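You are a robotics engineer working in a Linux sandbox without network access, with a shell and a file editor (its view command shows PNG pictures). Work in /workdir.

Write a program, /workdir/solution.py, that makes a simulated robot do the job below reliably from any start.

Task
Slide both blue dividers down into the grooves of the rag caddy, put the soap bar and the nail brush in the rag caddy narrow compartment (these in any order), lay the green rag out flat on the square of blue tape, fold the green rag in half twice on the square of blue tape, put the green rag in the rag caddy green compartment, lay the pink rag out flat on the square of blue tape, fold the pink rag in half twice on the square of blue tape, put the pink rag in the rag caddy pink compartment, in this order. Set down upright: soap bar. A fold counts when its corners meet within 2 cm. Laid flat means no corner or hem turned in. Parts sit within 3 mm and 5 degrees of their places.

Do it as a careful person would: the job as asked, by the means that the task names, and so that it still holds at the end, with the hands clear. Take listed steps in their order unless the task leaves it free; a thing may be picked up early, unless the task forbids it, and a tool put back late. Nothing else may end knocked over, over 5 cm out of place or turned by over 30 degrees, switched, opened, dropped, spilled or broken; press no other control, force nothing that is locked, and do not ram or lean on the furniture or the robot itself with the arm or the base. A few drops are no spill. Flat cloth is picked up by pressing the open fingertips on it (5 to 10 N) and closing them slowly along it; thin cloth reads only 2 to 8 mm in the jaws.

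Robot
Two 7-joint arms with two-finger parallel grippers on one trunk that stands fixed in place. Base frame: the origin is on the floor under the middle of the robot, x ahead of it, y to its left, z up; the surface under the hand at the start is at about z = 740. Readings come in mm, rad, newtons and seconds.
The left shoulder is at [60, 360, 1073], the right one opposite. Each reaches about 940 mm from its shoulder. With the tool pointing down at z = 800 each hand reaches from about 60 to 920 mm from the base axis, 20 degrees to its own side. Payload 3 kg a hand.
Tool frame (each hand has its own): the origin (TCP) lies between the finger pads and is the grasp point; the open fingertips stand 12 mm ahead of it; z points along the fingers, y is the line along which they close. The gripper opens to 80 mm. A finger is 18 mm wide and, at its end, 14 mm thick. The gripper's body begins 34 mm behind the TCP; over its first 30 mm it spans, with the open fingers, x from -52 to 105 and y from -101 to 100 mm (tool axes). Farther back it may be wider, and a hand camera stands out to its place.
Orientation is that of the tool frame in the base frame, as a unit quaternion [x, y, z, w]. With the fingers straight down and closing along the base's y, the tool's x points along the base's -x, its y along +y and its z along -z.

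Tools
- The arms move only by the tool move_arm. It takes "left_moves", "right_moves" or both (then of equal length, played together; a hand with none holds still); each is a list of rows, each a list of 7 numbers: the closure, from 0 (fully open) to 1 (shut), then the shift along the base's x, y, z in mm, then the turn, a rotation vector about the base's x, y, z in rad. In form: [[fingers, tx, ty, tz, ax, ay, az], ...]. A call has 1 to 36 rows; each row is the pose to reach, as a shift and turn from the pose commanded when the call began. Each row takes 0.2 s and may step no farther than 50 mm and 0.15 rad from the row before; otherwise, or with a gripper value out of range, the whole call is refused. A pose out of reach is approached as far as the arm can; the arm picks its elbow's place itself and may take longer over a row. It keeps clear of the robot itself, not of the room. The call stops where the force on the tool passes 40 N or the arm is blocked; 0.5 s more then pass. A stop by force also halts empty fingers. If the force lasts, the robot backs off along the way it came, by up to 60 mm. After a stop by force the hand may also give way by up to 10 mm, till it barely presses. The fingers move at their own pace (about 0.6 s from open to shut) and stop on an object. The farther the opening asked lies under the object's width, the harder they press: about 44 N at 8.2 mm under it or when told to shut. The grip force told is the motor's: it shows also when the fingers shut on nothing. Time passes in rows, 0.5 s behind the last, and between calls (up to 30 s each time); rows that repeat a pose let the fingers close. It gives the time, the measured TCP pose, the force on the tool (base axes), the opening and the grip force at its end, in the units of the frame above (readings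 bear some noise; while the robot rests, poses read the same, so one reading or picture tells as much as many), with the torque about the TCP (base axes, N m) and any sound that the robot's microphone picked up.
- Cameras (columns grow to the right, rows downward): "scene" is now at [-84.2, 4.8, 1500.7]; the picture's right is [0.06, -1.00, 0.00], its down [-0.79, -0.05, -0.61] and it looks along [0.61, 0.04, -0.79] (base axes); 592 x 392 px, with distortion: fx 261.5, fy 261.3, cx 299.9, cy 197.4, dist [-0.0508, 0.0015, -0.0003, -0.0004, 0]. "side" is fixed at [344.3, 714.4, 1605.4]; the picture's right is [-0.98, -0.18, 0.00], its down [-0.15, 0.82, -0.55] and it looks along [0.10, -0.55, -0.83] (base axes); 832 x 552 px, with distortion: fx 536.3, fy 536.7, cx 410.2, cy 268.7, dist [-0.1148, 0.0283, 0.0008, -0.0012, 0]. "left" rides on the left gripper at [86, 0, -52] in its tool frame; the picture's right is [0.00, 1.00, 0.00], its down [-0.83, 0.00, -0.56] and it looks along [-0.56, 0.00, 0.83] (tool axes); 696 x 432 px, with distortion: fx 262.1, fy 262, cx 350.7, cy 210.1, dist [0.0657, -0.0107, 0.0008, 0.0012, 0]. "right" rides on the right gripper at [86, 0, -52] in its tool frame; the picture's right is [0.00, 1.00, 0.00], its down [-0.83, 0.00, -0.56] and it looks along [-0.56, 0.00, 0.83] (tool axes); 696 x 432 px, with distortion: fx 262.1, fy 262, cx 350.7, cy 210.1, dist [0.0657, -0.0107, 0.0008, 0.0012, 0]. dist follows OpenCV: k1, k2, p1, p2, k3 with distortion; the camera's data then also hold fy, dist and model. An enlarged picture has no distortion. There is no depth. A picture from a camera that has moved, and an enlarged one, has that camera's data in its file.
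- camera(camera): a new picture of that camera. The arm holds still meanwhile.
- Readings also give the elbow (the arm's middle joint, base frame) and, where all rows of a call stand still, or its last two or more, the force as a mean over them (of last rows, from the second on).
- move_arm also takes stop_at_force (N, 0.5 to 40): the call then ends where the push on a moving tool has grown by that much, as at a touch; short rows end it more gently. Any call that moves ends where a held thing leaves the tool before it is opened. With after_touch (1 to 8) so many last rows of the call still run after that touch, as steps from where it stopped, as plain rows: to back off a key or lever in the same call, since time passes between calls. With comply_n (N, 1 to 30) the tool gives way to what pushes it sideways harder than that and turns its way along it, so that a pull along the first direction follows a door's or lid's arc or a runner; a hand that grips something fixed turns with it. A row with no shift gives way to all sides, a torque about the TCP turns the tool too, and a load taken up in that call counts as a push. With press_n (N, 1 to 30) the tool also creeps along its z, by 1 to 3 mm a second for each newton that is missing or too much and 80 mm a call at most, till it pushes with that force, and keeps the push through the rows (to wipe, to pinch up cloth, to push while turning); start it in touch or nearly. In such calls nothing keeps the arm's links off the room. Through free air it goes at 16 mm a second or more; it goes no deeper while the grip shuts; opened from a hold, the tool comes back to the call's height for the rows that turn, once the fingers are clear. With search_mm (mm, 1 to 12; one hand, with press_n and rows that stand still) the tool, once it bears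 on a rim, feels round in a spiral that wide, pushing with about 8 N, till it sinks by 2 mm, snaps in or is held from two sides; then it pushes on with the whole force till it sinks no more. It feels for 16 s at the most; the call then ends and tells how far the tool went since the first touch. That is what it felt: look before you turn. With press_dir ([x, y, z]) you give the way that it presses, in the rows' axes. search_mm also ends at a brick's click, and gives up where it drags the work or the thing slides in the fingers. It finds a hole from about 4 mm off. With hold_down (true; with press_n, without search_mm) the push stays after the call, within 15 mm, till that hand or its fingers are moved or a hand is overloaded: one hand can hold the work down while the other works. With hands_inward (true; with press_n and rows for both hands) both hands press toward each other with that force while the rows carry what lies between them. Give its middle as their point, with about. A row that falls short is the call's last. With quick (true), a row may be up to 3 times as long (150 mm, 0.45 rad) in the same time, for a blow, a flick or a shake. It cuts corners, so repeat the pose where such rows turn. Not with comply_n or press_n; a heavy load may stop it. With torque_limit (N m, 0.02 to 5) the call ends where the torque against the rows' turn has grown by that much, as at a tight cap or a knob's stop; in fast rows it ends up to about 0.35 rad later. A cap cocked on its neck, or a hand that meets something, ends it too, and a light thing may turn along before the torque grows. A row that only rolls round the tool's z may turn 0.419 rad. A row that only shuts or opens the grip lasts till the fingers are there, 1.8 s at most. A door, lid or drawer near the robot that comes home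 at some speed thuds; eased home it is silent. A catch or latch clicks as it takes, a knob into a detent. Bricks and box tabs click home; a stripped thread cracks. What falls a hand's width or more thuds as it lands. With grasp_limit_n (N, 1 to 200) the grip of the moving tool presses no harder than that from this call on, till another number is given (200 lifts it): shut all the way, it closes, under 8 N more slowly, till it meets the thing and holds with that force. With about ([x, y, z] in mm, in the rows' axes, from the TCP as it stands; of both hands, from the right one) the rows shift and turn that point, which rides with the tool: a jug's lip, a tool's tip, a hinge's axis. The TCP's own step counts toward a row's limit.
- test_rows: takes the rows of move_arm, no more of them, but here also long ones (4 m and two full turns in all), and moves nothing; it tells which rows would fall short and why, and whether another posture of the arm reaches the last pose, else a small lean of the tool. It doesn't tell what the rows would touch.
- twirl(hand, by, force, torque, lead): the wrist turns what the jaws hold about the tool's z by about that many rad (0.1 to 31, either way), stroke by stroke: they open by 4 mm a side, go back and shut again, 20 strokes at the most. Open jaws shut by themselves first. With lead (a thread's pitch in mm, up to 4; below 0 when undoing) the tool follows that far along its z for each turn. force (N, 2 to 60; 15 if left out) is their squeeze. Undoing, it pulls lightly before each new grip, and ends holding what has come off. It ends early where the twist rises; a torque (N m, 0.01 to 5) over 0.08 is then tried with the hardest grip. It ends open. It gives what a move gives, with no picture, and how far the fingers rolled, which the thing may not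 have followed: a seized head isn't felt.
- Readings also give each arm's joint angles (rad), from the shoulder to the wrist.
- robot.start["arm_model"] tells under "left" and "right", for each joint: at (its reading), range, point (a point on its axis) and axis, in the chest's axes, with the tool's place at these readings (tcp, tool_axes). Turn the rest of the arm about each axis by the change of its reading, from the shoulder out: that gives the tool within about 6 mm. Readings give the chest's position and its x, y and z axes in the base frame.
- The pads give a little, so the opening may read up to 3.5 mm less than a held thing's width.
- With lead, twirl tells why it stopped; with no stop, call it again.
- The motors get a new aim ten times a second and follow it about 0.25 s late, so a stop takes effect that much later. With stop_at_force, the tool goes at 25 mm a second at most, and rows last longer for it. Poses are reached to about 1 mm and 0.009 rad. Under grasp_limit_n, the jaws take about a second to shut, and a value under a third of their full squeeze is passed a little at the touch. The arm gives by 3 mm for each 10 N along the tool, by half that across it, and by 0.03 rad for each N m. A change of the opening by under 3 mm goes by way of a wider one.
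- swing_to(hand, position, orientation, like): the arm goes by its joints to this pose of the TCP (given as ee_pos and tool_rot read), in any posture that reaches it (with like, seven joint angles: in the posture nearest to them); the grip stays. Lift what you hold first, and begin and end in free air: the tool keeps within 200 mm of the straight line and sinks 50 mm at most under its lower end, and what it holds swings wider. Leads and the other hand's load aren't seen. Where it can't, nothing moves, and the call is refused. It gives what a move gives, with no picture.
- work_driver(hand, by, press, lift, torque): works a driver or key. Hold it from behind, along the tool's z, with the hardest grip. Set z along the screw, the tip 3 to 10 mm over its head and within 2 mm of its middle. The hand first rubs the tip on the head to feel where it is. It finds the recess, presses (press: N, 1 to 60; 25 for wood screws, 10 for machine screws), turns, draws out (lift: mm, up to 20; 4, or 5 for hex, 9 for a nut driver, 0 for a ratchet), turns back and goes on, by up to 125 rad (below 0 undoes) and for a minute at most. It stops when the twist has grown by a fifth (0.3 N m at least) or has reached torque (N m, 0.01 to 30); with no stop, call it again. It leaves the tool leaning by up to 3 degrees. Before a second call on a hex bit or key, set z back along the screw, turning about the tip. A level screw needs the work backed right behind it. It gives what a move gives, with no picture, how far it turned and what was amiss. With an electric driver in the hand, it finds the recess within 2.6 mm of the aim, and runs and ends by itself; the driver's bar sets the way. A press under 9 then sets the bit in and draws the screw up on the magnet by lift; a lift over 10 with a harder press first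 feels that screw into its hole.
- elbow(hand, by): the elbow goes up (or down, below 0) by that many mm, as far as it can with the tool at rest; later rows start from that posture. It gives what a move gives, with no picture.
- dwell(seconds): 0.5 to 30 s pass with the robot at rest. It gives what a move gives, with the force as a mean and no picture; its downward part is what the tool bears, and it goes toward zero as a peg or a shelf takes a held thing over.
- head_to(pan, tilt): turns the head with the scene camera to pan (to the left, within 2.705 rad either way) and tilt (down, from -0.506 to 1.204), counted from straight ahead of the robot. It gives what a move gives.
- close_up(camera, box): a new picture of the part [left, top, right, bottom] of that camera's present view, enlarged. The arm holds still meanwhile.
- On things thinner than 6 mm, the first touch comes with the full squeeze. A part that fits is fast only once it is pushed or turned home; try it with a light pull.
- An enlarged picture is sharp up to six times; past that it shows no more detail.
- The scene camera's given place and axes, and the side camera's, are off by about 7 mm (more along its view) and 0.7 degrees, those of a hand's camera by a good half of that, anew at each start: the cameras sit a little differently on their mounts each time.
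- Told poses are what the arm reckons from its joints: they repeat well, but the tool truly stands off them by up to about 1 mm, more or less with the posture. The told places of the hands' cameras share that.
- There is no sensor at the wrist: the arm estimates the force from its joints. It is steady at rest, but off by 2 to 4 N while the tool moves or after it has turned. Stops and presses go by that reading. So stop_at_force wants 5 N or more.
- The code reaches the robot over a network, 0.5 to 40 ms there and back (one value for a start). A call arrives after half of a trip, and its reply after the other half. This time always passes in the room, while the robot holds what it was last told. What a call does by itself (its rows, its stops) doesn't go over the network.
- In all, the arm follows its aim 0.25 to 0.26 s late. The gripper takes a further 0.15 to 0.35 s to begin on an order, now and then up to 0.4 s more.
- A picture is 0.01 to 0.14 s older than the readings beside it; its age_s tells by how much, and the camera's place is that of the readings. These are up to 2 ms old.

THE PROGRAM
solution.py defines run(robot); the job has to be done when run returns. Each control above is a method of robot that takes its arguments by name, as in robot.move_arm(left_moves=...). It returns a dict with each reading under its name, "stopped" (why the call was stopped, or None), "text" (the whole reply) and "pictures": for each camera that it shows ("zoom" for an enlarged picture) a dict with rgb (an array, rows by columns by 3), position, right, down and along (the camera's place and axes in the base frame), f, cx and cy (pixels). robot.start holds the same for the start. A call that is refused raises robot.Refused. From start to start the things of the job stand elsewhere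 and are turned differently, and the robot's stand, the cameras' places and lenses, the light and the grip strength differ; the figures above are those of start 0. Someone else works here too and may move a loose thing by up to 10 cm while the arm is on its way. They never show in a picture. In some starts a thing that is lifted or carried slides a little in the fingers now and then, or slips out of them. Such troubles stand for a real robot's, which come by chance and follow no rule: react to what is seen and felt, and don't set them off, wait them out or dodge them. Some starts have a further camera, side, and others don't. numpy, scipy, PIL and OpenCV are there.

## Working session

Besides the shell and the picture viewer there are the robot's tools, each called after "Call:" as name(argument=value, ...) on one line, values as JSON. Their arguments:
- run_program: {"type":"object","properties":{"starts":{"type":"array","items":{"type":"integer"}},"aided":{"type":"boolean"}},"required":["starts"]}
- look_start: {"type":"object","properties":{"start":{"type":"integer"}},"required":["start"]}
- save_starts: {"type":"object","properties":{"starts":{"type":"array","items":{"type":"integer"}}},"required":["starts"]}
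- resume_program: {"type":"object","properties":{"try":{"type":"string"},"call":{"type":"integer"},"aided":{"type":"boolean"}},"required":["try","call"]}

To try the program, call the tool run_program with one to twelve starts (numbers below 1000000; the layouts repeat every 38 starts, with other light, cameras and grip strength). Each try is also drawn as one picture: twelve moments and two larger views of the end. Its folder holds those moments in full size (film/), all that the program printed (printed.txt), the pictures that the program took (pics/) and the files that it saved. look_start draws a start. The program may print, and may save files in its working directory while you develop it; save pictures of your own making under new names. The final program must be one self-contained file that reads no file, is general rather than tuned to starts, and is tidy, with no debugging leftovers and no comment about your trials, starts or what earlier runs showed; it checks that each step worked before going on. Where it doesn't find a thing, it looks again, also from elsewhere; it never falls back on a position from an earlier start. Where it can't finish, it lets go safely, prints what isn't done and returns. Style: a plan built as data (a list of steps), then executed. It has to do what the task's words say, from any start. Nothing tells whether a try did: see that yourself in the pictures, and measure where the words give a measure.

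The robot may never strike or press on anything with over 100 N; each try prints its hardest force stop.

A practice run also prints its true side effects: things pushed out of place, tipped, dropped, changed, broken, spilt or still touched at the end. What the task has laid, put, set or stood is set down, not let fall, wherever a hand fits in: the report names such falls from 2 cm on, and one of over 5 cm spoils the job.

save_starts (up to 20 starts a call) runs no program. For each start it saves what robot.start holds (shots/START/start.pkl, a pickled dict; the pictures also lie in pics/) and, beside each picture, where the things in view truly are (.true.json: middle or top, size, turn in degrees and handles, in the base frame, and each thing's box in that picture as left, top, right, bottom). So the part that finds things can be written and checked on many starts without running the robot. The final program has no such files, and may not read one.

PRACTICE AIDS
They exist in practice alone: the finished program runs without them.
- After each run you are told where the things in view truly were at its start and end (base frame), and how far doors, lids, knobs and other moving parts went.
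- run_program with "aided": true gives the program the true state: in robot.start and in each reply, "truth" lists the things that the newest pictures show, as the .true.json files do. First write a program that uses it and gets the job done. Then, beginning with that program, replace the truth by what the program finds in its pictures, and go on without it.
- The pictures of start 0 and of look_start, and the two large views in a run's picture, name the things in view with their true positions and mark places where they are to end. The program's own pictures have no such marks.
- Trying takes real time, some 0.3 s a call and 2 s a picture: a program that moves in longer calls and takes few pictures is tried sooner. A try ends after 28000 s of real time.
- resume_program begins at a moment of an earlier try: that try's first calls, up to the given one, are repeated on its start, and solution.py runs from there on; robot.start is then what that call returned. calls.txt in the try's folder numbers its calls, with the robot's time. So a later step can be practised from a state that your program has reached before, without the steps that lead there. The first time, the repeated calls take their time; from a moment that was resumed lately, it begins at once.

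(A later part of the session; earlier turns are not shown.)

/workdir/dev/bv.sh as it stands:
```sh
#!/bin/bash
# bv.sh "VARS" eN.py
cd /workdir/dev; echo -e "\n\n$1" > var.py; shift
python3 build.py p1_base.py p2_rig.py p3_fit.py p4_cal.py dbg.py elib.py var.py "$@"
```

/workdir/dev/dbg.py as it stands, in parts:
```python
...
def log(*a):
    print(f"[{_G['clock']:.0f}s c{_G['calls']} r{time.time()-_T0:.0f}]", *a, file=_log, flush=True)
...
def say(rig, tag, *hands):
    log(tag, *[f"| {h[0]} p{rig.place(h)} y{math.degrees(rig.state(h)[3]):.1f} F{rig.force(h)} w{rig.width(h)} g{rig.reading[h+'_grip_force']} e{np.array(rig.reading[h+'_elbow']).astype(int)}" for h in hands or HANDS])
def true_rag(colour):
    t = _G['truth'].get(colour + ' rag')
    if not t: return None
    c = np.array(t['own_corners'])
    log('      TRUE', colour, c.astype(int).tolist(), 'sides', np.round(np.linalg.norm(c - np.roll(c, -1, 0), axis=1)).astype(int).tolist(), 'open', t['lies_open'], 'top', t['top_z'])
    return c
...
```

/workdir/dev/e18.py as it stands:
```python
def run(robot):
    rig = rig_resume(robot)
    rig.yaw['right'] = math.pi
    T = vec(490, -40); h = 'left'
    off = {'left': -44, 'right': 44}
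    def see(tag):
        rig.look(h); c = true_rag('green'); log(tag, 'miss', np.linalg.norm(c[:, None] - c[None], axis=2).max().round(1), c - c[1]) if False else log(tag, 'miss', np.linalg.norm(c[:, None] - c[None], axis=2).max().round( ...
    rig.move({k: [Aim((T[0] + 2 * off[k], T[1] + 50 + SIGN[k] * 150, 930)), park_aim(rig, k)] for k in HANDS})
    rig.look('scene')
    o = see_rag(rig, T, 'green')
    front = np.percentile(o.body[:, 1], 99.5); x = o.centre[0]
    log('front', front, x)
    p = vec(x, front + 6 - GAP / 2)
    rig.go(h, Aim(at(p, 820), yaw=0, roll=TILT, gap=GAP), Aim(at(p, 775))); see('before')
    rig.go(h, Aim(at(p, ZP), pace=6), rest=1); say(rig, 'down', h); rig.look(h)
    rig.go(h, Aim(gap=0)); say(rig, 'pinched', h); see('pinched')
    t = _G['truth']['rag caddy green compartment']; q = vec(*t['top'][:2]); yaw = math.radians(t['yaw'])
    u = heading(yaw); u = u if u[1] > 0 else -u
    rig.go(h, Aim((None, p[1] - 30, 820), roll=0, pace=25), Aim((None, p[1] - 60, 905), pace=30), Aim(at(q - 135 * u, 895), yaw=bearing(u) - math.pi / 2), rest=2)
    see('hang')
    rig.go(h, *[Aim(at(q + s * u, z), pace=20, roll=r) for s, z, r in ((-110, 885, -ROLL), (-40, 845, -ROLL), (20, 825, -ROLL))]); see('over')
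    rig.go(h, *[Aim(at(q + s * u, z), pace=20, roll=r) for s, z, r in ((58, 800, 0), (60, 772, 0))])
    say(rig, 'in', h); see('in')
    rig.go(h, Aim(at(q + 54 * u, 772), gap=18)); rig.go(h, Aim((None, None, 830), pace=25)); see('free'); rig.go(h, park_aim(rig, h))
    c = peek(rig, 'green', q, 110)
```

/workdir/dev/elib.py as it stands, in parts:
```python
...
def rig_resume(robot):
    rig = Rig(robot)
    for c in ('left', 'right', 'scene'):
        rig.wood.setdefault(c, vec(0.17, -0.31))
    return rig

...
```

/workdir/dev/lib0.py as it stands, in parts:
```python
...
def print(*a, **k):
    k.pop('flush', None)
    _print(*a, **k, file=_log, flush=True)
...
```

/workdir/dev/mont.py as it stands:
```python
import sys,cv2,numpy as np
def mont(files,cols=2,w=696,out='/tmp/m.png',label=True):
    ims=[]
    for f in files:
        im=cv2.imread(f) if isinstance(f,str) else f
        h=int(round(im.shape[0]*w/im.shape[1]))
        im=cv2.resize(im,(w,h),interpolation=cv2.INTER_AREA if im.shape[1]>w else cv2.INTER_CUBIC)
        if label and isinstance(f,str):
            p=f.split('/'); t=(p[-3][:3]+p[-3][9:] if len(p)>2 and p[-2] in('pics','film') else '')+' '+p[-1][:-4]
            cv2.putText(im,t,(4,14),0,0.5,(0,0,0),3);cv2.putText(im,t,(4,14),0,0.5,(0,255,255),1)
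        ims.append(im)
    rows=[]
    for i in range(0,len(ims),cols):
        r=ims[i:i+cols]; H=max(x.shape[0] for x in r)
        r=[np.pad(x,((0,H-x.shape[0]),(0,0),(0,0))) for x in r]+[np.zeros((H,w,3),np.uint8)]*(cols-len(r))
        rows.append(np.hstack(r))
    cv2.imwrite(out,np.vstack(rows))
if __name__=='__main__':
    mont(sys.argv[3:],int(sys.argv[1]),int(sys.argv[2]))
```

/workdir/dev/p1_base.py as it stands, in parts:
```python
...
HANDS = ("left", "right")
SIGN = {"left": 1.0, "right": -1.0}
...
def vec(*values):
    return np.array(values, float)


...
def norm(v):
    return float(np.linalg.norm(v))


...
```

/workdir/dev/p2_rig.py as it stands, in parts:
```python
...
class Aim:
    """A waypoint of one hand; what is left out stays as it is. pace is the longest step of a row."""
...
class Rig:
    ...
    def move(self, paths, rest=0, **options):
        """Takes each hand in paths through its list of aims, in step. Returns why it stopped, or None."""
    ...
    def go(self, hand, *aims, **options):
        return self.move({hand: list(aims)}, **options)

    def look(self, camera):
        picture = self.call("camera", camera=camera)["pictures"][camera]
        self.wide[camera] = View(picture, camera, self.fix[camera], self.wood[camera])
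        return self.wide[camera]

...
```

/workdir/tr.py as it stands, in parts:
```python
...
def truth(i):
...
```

View /tmp/m.png

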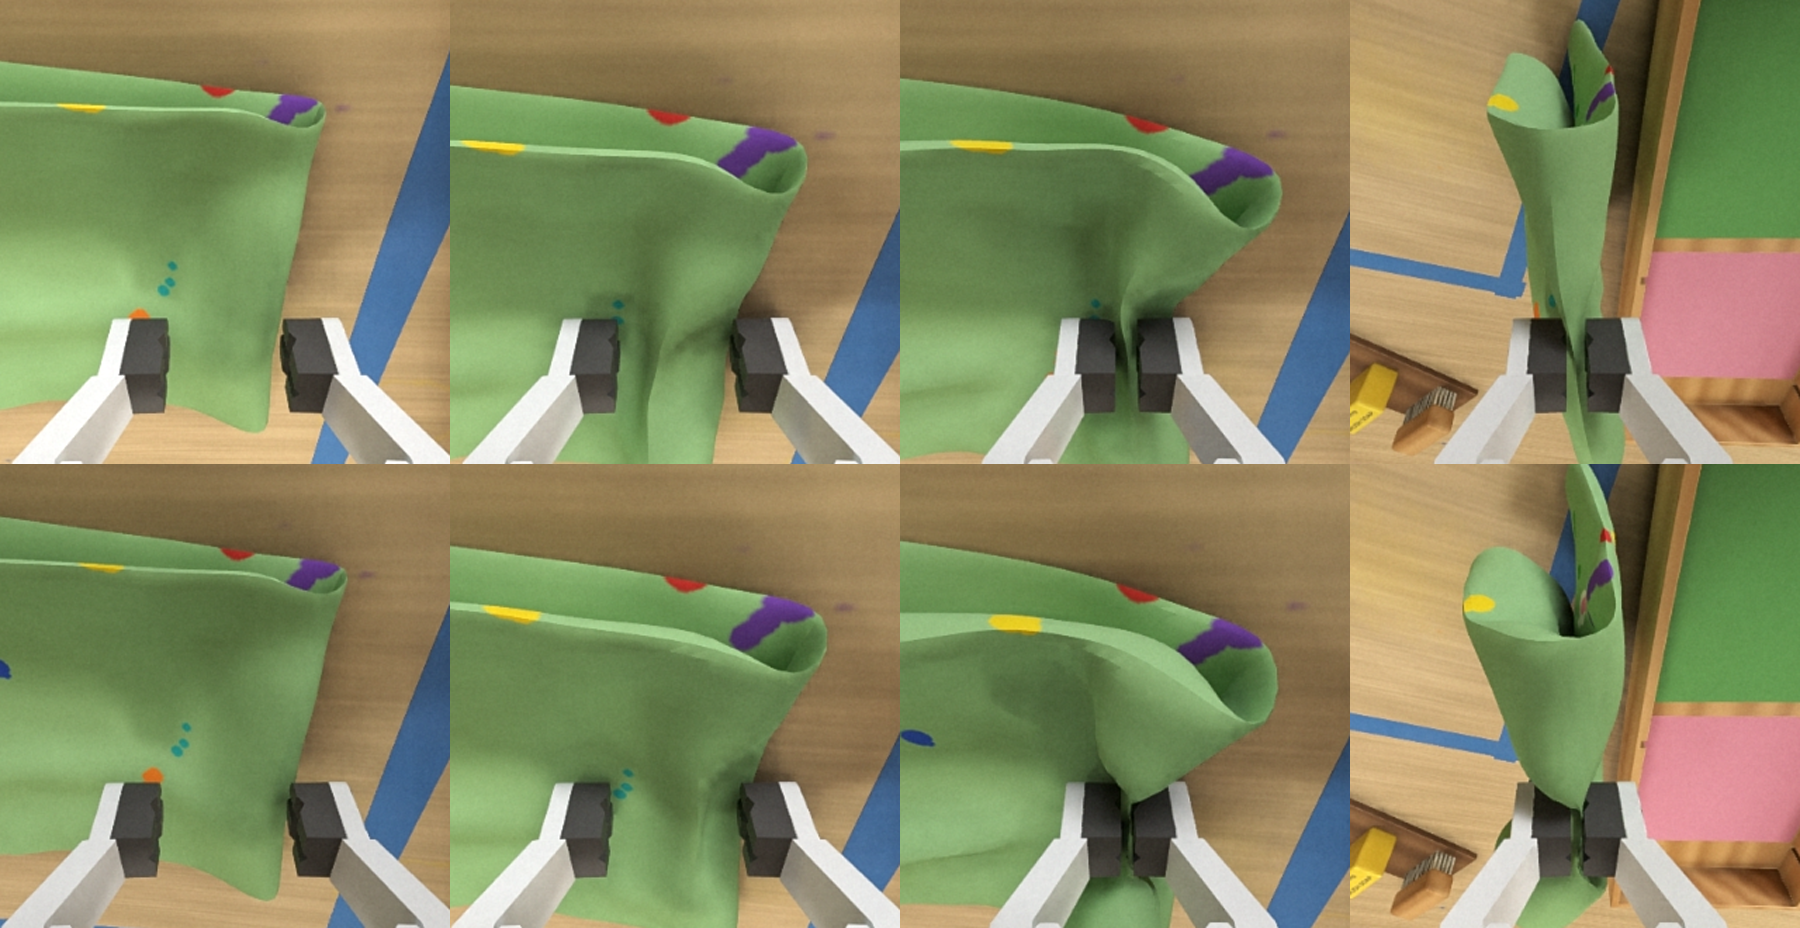

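```bash
cd /workdir/dev; sed -i 's/p = vec(x, front + 6 - GAP \/ 2)/p = vec(x, 84 + CLEAR - GAP \/ 2)/' e18.py; ./bv.sh "GAP, ROLL, TILT, ZP, CLEAR = 40, 0.0, -0.06, 753, 16" e18.py; cat > crop4.py <<'EOF'
import cv2,glob,sys
from mont import mont
ims=[]
for r in sys.argv[1:]:
    fs=sorted(glob.glob(f'/workdir/runs/{r}_start50/pics/*left.png'))[-7:]
    for f in (fs[1],fs[2],fs[3],fs[6]):
        im=cv2.imread(f); ims.append(im[40:400,130:550])
mont(ims,4,380)
EOF
```

```text
608 lines
```

Call:
resume_program(try="020_start50", call=133, aided=true)

```text
start 50: the program ran to its end; ended at 203 s after 21 calls; force stops 0; side effects: none; picture: runs/024_start50/film.png
truly, at the start (base frame, mm): rag caddy middle [577.0, 291.0, 760.0], turned -73.0 degrees; divider middle [764.0, -98.0, 769.0], turned 63.0 degrees; divider middle [725.0, -78.0, 769.0], turned 63.0 degrees; soap bar middle [805.0, 30.0, 764.0], turned 153.0 degrees; rag caddy narrow compartment top [743.0, 341.0, 746.0], turned -73.0 degrees; nail brush middle [834.0, 87.0, 764.0], turned 153.0 degrees; green rag middle [403.0, -366.0, 758.0], its own corners [[357.0, -450.0, 742.0], [389.0, -370.0, 741.0], [381.0, -243.0, 741.0], [408.0, -431.0, 773.0]], 25% lying open; square of blue tape top [490.0, -40.0, 740.0], turned -90.0 degrees; rag caddy green compartment top [473.0, 259.0, 746.0], turned -73.0 degrees; pink rag middle [617.0, -429.0, 758.0], its own corners [[653.0, -455.0, 741.0], [631.0, -344.0, 741.0], [637.0, -381.0, 743.0], [562.0, -499.0, 741.0]], 27% lying open; rag caddy pink compartment top [639.0, 310.0, 746.0], turned -73.0 degrees; divider board middle [774.0, -30.0, 750.0], turned 63.0 degrees
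truly, at the end (base frame, mm): rag caddy middle [577.0, 291.0, 760.0], turned -73.0 degrees; divider middle [764.0, -98.0, 769.0], turned 63.0 degrees; divider middle [725.0, -78.0, 769.0], turned 63.0 degrees; soap bar middle [805.0, 30.0, 764.0], turned 153.0 degrees; rag caddy narrow compartment top [743.0, 341.0, 746.0], turned -73.0 degrees; nail brush middle [834.0, 87.0, 764.0], turned 153.0 degrees; green rag middle [473.0, 275.0, 751.0], its own corners [[553.0, 239.0, 749.0], [552.0, 239.0, 747.0], [557.0, 241.0, 757.0], [552.0, 239.0, 751.0]], 26% lying open; square of blue tape top [490.0, -40.0, 740.0], turned -90.0 degrees; rag caddy green compartment top [473.0, 259.0, 746.0], turned -73.0 degrees; pink rag middle [617.0, -429.0, 758.0], its own corners [[653.0, -455.0, 741.0], [631.0, -344.0, 741.0], [637.0, -381.0, 743.0], [562.0, -499.0, 741.0]], 27% lying open; rag caddy pink compartment top [639.0, 310.0, 746.0], turned -73.0 degrees
```

```bash
cd /workdir/dev; R=$(ls -d ../runs/* | tail -1); echo $R; grep -v TRUE $R/log.txt; python3 crop4.py 024
```

```text
../runs/024_start50
[185s c3 r5] front 77.5 488.6286478802576
[188s c5 r8] before miss 19.3 [[-3, -11, 1], [0, 0, 0], [5, -15, 11], [0, -13, 3]]
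[189s c6 r10] down | l p[489.2  79.7 754.5] y-0.0 F[1.7 1.8 3.2] w40.3 g0.1 e[ 340  435 1223]
[190s c8 r14] pinched | l p[489.9  80.3 758.3] y-0.0 F[ 2.   3.6 14. ] w6.1 g28.8 e[ 339  437 1224]
[190s c9 r15] pinched miss 15.7 [[-3, -12, 2], [0, 0, 0], [5, -10, 11], [0, -10, 4]]
[193s c11 r25] hang miss 47.6 [[12, -12, 4], [0, 0, 0], [27, -37, 13], [14, -20, 8]]
[196s c13 r35] over miss 11.6 [[2, 1, 2], [0, 0, 0], [5, 3, 10], [0, 1, 4]]
[198s c14 r39] in | l p[455.8 316.5 771.6] y17.1 F[ 3.3  3.3 -2.1] w3.2 g28.7 e[ 223  544 1288]
[198s c15 r40] in miss 11.8 [[2, 0, 2], [0, 0, 0], [6, 2, 10], [1, 1, 4]]
[201s c18 r48] free miss 11.4 [[1, 0, 2], [0, 0, 0], [5, 2, 10], [0, 0, 4]]
```

View /tmp/m.png

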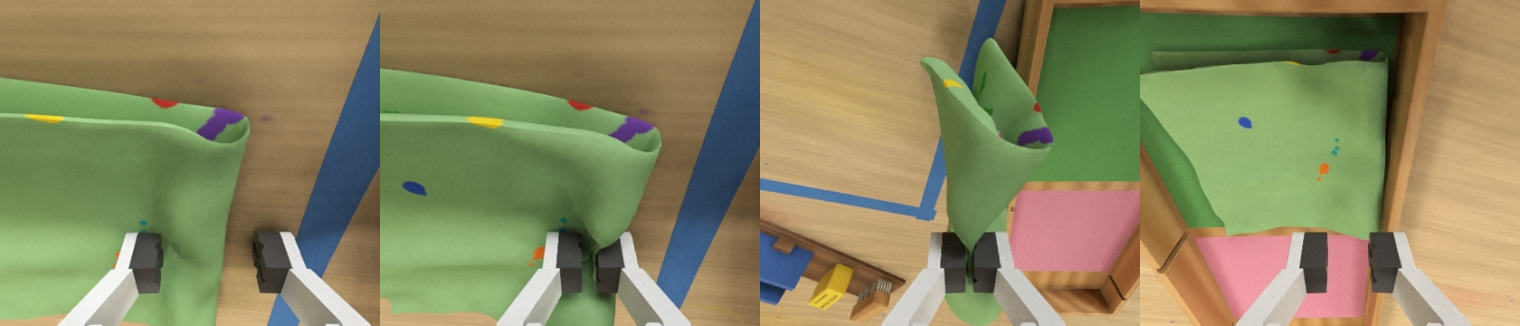

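```bash
cd /workdir/dev
python3 - <<'EOF'
s=open('e18.py').read()
s=s.replace("    rig.move({k: [Aim((T[0] + 2","""    rig.gap = {k: 0.0 for k in HANDS}
    y = T[1] + 45
    rig.move({k: [Aim((None, y + dy, z), roll=-SIGN[k] * r, pace=p) for dy, z, r, p in ((-175, 885, PRE, 30), (-165, 866, PRE, 30), (-90, 830, PRE, 25), (-45, 800, PRE, 25), (-10, 775, 0.2, 20), (0, 768, 0.1, 10))] for k in HANDS})
    see('laid'); say(rig, 'laid')
    rig.move({k: [Aim(gap=24)] for k in HANDS}); rig.move({k: [Aim((None, None, 820), pitch=-0.38, roll=0, pace=20)] for k in HANDS}); see('folded')
    rig.move({k: [Aim((T[0] + 2""")
s=s.replace("p = vec(x, 84 + CLEAR","p = vec(x, front + 6.5 + CLEAR")
open('e19.py','w').write(s)
EOF
./bv.sh "GAP, ROLL, TILT, ZP, CLEAR, PRE = 42, 0.0, -0.06, 753, 16, 0.42" e19.py
```

```text
613 lines
```

Call:
resume_program(try="018_start50", call=110, aided=true)

```text
start 50: the program ran to its end; ended at 191 s after 26 calls; force stops 0; side effects: none; picture: runs/025_start50/film.png
truly, at the start (base frame, mm): rag caddy middle [577.0, 291.0, 760.0], turned -73.0 degrees; divider middle [764.0, -98.0, 769.0], turned 63.0 degrees; divider middle [725.0, -78.0, 769.0], turned 63.0 degrees; soap bar middle [805.0, 30.0, 764.0], turned 153.0 degrees; rag caddy narrow compartment top [743.0, 341.0, 746.0], turned -73.0 degrees; nail brush middle [834.0, 87.0, 764.0], turned 153.0 degrees; green rag middle [403.0, -366.0, 758.0], its own corners [[357.0, -450.0, 742.0], [389.0, -370.0, 741.0], [381.0, -243.0, 741.0], [408.0, -431.0, 773.0]], 25% lying open; square of blue tape top [490.0, -40.0, 740.0], turned -90.0 degrees; rag caddy green compartment top [473.0, 259.0, 746.0], turned -73.0 degrees; pink rag middle [617.0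, -429.0, 758.0], its own corners [[653.0, -455.0, 741.0], [631.0, -344.0, 741.0], [637.0, -381.0, 743.0], [562.0, -499.0, 741.0]], 27% lying open; rag caddy pink compartment top [639.0, 310.0, 746.0], turned -73.0 degrees; divider board middle [774.0, -30.0, 750.0], turned 63.0 degrees
truly, at the end (base frame, mm): rag caddy middle [577.0, 291.0, 760.0], turned -73.0 degrees; divider middle [764.0, -98.0, 769.0], turned 63.0 degrees; divider middle [725.0, -78.0, 769.0], turned 63.0 degrees; soap bar middle [805.0, 30.0, 764.0], turned 153.0 degrees; rag caddy narrow compartment top [743.0, 341.0, 746.0], turned -73.0 degrees; nail brush middle [834.0, 87.0, 764.0], turned 153.0 degrees; green rag middle [468.0, 275.0, 750.0], its own corners [[547.0, 234.0, 749.0], [547.0, 233.0, 747.0], [544.0, 225.0, 755.0], [540.0, 230.0, 750.0]], 26% lying open; square of blue tape top [490.0, -40.0, 740.0], turned -90.0 degrees; rag caddy green compartment top [473.0, 259.0, 746.0], turned -73.0 degrees; pink rag middle [617.0, -429.0, 758.0], its own corners [[653.0, -455.0, 741.0], [631.0, -344.0, 741.0], [637.0, -381.0, 743.0], [562.0, -499.0, 741.0]], 27% lying open; rag caddy pink compartment top [639.0, 310.0, 746.0], turned -73.0 degrees
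```

```bash
cd /workdir/dev; R=$(ls -d ../runs/* | tail -1); echo $R; grep -v TRUE $R/log.txt; python3 crop4.py 025
```

```text
../runs/025_start50
[164s c2 r13] laid miss 18.1 [[-3, -11, 1], [0, 0, 0], [3, -16, 8], [-5, -14, 2]]
[164s c2 r13] laid | l p[445.2   5.  768. ] y-0.0 F[ 2.1  1.5 -0.8] w3.5 g29.4 e[ 172  144 1291] | r p[532.6   4.9 768.1] y179.7 F[-1.5  3.9  1.1] w3.5 g28.9 e[ 242 -133 1222]
[166s c5 r19] folded miss 17.6 [[-3, -10, 2], [0, 0, 0], [2, -15, 9], [-5, -13, 2]]
[173s c8 r24] front 21.25 489.34883917980005
[176s c10 r26] before miss 17.6 [[-3, -10, 2], [0, 0, 0], [2, -15, 9], [-5, -13, 2]]
[178s c11 r28] down | l p[489.5  22.  754.5] y0.0 F[1.2 2.4 2.7] w41.6 g0.1 e[ 360  413 1191]
[180s c13 r32] pinched | l p[490.   22.  756.2] y0.0 F[2.4 1.6 5.5] w9.6 g29.0 e[ 359  413 1192]
[180s c14 r32] pinched miss 15.0 [[-3, -10, 2], [0, 0, 0], [2, -11, 10], [-4, -11, 3]]
[183s c16 r41] hang miss 30.4 [[5, -15, 2], [0, 0, 0], [5, -30, 0], [-2, -19, 3]]
[186s c18 r50] over miss 12.4 [[0, 2, 2], [0, 0, 0], [-3, -9, 7], [-7, -2, 4]]
[187s c19 r54] in | l p[455.5 315.7 771.9] y16.9 F[ 3.   1.8 -1. ] w3.8 g28.8 e[ 215  572 1267]
[187s c20 r55] in miss 12.9 [[0, 2, 2], [0, 0, 0], [-3, -9, 8], [-7, -2, 3]]
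[189s c23 r61] free miss 11.7 [[0, 1, 2], [0, 0, 0], [-3, -8, 8], [-7, -3, 3]]
```

View /tmp/m.png

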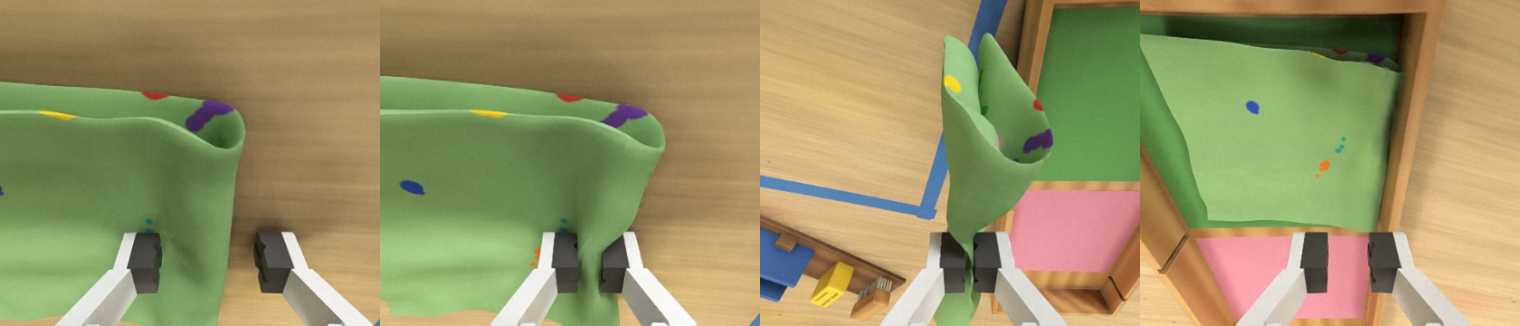

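```bash
cd /workdir/dev; sed -n '121,126p' ../runs/025_start50/calls.txt; cat > e20.py <<'EOF'


def run(robot):
    rig = rig_resume(robot)
    rig.gap['left'] = 0.0
    h = 'left'
    def see(tag):
        rig.look(h); c = true_rag('green'); log(tag, 'miss', np.linalg.norm(c[:, None] - c[None], axis=2).max().round(1), (c - c[1]).astype(int).tolist())
    for name, path in (('plain', ((-130, 872, 25), (-30, 825, 25), (70, 775, 25))), ('shallow', ((-170, 872, 25), (-20, 840, 30), (70, 775, 25))), ('fast', ((-170, 880, 25), (-20, 830, 49), (70, 775, 40))), ('steep', ((-60, 872, 25), (0, 830, 25), (70, 775, 25)))):
        rig.go(h, Aim((None, -10, 820), roll=0, pace=25), Aim((None, -40, 895), pace=30), Aim((None, -40 + path[0][0], 895)), rest=2); see('hang')
        rig.go(h, *[Aim((None, -40 + y, z), pace=p) for y, z, p in path]); see(name)
EOF
./bv.sh "" e20.py
```

```text
121 178.0 s move_arm
122 178.0 s camera
123 179.7 s move_arm
124 179.7 s camera
125 182.8 s move_arm
126 182.8 s camera
592 lines
```

Call:
resume_program(try="025_start50", call=124, aided=true)

```text
start 50: the program ran to its end; ended at 195 s after 16 calls; force stops 0; side effects: rag green is still touched; picture: runs/026_start50/film.png
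truly, at the start (base frame, mm): rag caddy middle [577.0, 291.0, 760.0], turned -73.0 degrees; divider middle [764.0, -98.0, 769.0], turned 63.0 degrees; divider middle [725.0, -78.0, 769.0], turned 63.0 degrees; soap bar middle [805.0, 30.0, 764.0], turned 153.0 degrees; rag caddy narrow compartment top [743.0, 341.0, 746.0], turned -73.0 degrees; nail brush middle [834.0, 87.0, 764.0], turned 153.0 degrees; green rag middle [403.0, -366.0, 758.0], its own corners [[357.0, -450.0, 742.0], [389.0, -370.0, 741.0], [381.0, -243.0, 741.0], [408.0, -431.0, 773.0]], 25% lying open; square of blue tape top [490.0, -40.0, 740.0], turned -90.0 degrees; rag caddy green compartment top [473.0, 259.0, 746.0], turned -73.0 degrees; pink rag middle [617.0, -429.0, 758.0], its own corners [[653.0, -455.0, 741.0], [631.0, -344.0, 741.0], [637.0, -381.0, 743.0], [562.0, -499.0, 741.0]], 27% lying open; rag caddy pink compartment top [639.0, 310.0, 746.0], turned -73.0 degrees; divider board middle [774.0, -30.0, 750.0], turned 63.0 degrees
truly, at the end (base frame, mm): rag caddy middle [577.0, 291.0, 760.0], turned -73.0 degrees; divider middle [764.0, -98.0, 769.0], turned 63.0 degrees; divider middle [725.0, -78.0, 769.0], turned 63.0 degrees; soap bar middle [805.0, 30.0, 764.0], turned 153.0 degrees; rag caddy narrow compartment top [743.0, 341.0, 746.0], turned -73.0 degrees; nail brush middle [834.0, 87.0, 764.0], turned 153.0 degrees; green rag middle [492.0, -99.0, 823.0], its own corners [[553.0, -101.0, 759.0], [553.0, -91.0, 756.0], [548.0, -115.0, 758.0], [544.0, -108.0, 760.0]], 7% lying open; square of blue tape top [490.0, -40.0, 740.0], turned -90.0 degrees; rag caddy green compartment top [473.0, 259.0, 746.0], turned -73.0 degrees; pink rag middle [617.0, -429.0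, 758.0], its own corners [[653.0, -455.0, 741.0], [631.0, -344.0, 741.0], [637.0, -381.0, 743.0], [562.0, -499.0, 741.0]], 27% lying open; rag caddy pink compartment top [639.0, 310.0, 746.0], turned -73.0 degrees; divider board middle [774.0, -30.0, 750.0], turned 63.0 degrees
```

```bash
cd /workdir/dev; R=$(ls -d ../runs/* | tail -1); echo $R; grep -v TRUE $R/log.txt
```

```text
../runs/026_start50
[182s c1 r37]    TEXT left hand out of reach, approached as far as the arm can: row 8 (row 8: joint 1 at its end (1 is at the shoulder); short by 29.0 mm and 0.0 rad)
[182s c2 r38] hang miss 35.4 [[1, -11, 3], [0, 0, 0], [-3, -35, 4], [-5, -28, 5]]
[183s c3 r39]    TEXT left hand out of reach, approached as far as the arm can: row 1 (row 1: joint 1 at its end (1 is at the shoulder); short by 19.0 mm and 0.0 rad)
[183s c4 r40] plain miss 21.5 [[0, -10, 3], [0, 0, 0], [-4, -21, 2], [-7, -12, 4]]
[186s c5 r48]    TEXT left hand out of reach, approached as far as the arm can: row 10 (row 10: joint 1 at its end (1 is at the shoulder); short by 27.0 mm and 0.0 rad)
[186s c6 r48] hang miss 33.7 [[0, -13, 3], [0, 0, 0], [-6, -33, 3], [-8, -24, 5]]
[188s c7 r51]    TEXT left hand out of reach, approached as far as the arm can: row 1 (row 1: joint 1 at its end (1 is at the shoulder); short by 22.0 mm and 0.0 rad)
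[188s c8 r52] shallow miss 29.8 [[0, -14, 3], [0, 0, 0], [-6, -29, 3], [-8, -20, 5]]
[190s c9 r58]    TEXT left hand out of reach, approached as far as the arm can: row 10 (row 10: joint 1 at its end (1 is at the shoulder); short by 28.0 mm and 0.0 rad)
[190s c10 r59] hang miss 34.2 [[3, -21, 3], [0, 0, 0], [-3, -34, 2], [-5, -26, 4]]
[191s c11 r61]    TEXT left hand out of reach, approached as far as the arm can: row 1 (row 1: joint 1 at its end (1 is at the shoulder); short by 23.0 mm and 0.0 rad)
[191s c12 r61] fast miss 18.3 [[0, -5, 4], [0, 0, 0], [-6, -17, 3], [-9, -10, 4]]
[194s c14 r70] hang miss 12.8 [[1, -3, 3], [0, 0, 0], [-4, -12, 2], [-8, -5, 3]]
[195s c15 r72]    TEXT left hand out of reach, approached as far as the arm can: row 1 (row 1: joint 1 at its end (1 is at the shoulder); short by 12.0 mm and 0.0 rad)
[195s c16 r72] steep miss 24.6 [[0, -10, 3], [0, 0, 0], [-5, -24, 2], [-9, -17, 4]]
```

```bash
cd /workdir/dev; cat > e21.py <<'EOF'


def run(robot):
    rig = rig_resume(robot)
    rig.gap = {h: 0.0 for h in HANDS}; rig.yaw['right'] = math.pi
    def see(tag):
        rig.look('right'); c = true_rag('green'); log(tag, 'miss', np.linalg.norm(c[:, None] - c[None], axis=2).max().round(1), (c - c[1]).astype(int).tolist(), c[1])
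    def go(path, **k): rig.move({h: [Aim((None, y, z), roll=-SIGN[h] * r, pace=p) for y, z, r, p in path] for h in HANDS}, **k)
    for name, path in (('shallow', ((-170, 872, 0, 25), (-20, 842, 0, 25), (40, 810, 0, 25), (70, 772, 0, 25))),
                       ('shallow fast', ((-170, 872, 0, 49), (-20, 842, 0, 49), (40, 810, 0, 49), (70, 772, 0, 25))),
                       ('shallow roll', ((-170, 874, 0.5, 25), (-20, 842, 0.5, 25), (40, 810, 0.45, 25), (70, 772, 0.1, 25))),
                       ('plain', ((-130, 872, 0, 25), (-30, 825, 0, 25), (70, 772, 0, 25)))):
        go([(path[0][0], 888, path[0][2], 30)], rest=2); see('hang')
        go(path); see(name)
        go([(30, 820, 0, 25), (-40, 888, 0, 30)])
EOF
./bv.sh "" e21.py
```

```text
596 lines
```

Call:
resume_program(try="018_start50", call=110, aided=true)

```text
start 50: the program ran to its end; ended at 188 s after 20 calls; force stops 0; side effects: rag green is still touched; picture: runs/027_start50/film.png
truly, at the start (base frame, mm): rag caddy middle [577.0, 291.0, 760.0], turned -73.0 degrees; divider middle [764.0, -98.0, 769.0], turned 63.0 degrees; divider middle [725.0, -78.0, 769.0], turned 63.0 degrees; soap bar middle [805.0, 30.0, 764.0], turned 153.0 degrees; rag caddy narrow compartment top [743.0, 341.0, 746.0], turned -73.0 degrees; nail brush middle [834.0, 87.0, 764.0], turned 153.0 degrees; green rag middle [403.0, -366.0, 758.0], its own corners [[357.0, -450.0, 742.0], [389.0, -370.0, 741.0], [381.0, -243.0, 741.0], [408.0, -431.0, 773.0]], 25% lying open; square of blue tape top [490.0, -40.0, 740.0], turned -90.0 degrees; rag caddy green compartment top [473.0, 259.0, 746.0], turned -73.0 degrees; pink rag middle [617.0, -429.0, 758.0], its own corners [[653.0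, -455.0, 741.0], [631.0, -344.0, 741.0], [637.0, -381.0, 743.0], [562.0, -499.0, 741.0]], 27% lying open; rag caddy pink compartment top [639.0, 310.0, 746.0], turned -73.0 degrees; divider board middle [774.0, -30.0, 750.0], turned 63.0 degrees
truly, at the end (base frame, mm): rag caddy middle [577.0, 291.0, 760.0], turned -73.0 degrees; divider middle [764.0, -98.0, 769.0], turned 63.0 degrees; divider middle [725.0, -78.0, 769.0], turned 63.0 degrees; soap bar middle [805.0, 30.0, 764.0], turned 153.0 degrees; rag caddy narrow compartment top [743.0, 341.0, 746.0], turned -73.0 degrees; nail brush middle [834.0, 87.0, 764.0], turned 153.0 degrees; green rag middle [487.0, -43.0, 831.0], its own corners [[540.0, -51.0, 760.0], [543.0, -42.0, 767.0], [547.0, -58.0, 766.0], [541.0, -53.0, 764.0]], 8% lying open; square of blue tape top [490.0, -40.0, 740.0], turned -90.0 degrees; rag caddy green compartment top [473.0, 259.0, 746.0], turned -73.0 degrees; pink rag middle [617.0, -429.0, 758.0], its own corners [[653.0, -455.0, 741.0], [631.0, -344.0, 741.0], [637.0, -381.0, 743.0], [562.0, -499.0, 741.0]], 27% lying open; rag caddy pink compartment top [639.0, 310.0, 746.0], turned -73.0 degrees; divider board middle [774.0, -30.0, 750.0], turned 63.0 degrees
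```

```bash
cd /workdir/dev; R=$(ls -d ../runs/* | tail -1); echo $R; grep -v TRUE $R/log.txt
```

```text
../runs/027_start50
[162s c2 r4] hang miss 10.8 [[-4, 0, -5], [0, 0, 0], [2, -8, -1], [-3, -3, -2]] [ 542. -160.  766.]
[166s c4 r15] shallow miss 23.3 [[-5, -14, 0], [0, 0, 0], [8, -21, 6], [2, -16, 2]] [547. -17. 741.]
[170s c7 r29] hang miss 12.8 [[-3, -6, -6], [0, 0, 0], [4, -12, -2], [-3, -8, -3]] [ 544. -166.  767.]
[172s c9 r38] shallow fast miss 19.1 [[-5, -15, 0], [0, 0, 0], [5, -17, 7], [-3, -14, 1]] [549. -19. 741.]
[177s c12 r54] hang miss 15.3 [[-2, -9, -5], [0, 0, 0], [-1, -15, 3], [-8, -10, 0]] [ 546. -172.  768.]
[180s c14 r65] shallow roll miss 13.5 [[-4, -10, 2], [0, 0, 0], [0, -10, 9], [-8, -10, 3]] [548. -24. 741.]
[183s c17 r79] hang miss 10.5 [[-3, -2, -7], [0, 0, 0], [4, -8, -2], [-3, -4, -4]] [ 544. -138.  768.]
[186s c19 r89] plain miss 18.0 [[-5, -14, 0], [0, 0, 0], [2, -16, 8], [-4, -13, 2]] [549. -20. 741.]
```

```bash
cd /workdir/dev
cat ../tr.py; cat > plan_view.py <<'EOF'
import sys; sys.path.insert(0,'/workdir')
from tr import truth
import numpy as np, cv2, math
from mont import mont
exec(open('/workdir/dev/p1_base.py').read())
def layout(i):
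    t=truth(i); L={}
    items=t if isinstance(t,list) else list(t.values())
    return t
if __name__=='__main__':
    t=truth(0); print(type(t), list(t)[:20] if isinstance(t,dict) else t[0])
EOF
python3 plan_view.py
```

```text
import json,glob,pickle,numpy as np
def truth(i):
    out={}
    for f in glob.glob(f'/workdir/shots/{i}/pics/*.true.json'):
        for t in json.load(open(f))['things']:
            k=t['name']
            if k=='divider':
                out.setdefault('dividers',{})[tuple(t['centre'])]=t
            else: out[k]=t
    out['dividers']=list(out['dividers'].values())
    return out
if __name__=='__main__':
    names=set()
    for i in range(20):
        t=truth(i); d=pickle.load(open(f'shots/{i}/start.pkl','rb'))
        names|=set(t)
        f=lambda k:(t[k].get('centre') or t[k].get('top'),t[k]['yaw']) if k in t else None
        print(i,'caddy',f('rag caddy'),t['rag caddy']['size'],'board',f('divider board'),'tape',f('square of blue tape'),t['square of blue tape']['size'],'G',t['green rag']['centre'],'P',t['pink rag']['centre'], list(d['pictures']))
        print('    ',d['left_ee_pos'],d['right_ee_pos'],d['chest position'],d['pictures']['scene']['position'],d['pictures']['scene']['f'],d['pictures']['left']['f'],d['pictures']['left']['rgb'].shape, t['soap bar']['size'],t['nail brush']['size'],t['dividers'][0]['size'])
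    print(names)
<class 'dict'> ['rag caddy', 'dividers', 'soap bar', 'rag caddy narrow compartment', 'nail brush', 'green rag', 'square of blue tape', 'rag caddy green compartment', 'pink rag', 'rag caddy pink compartment', 'divider board']
```

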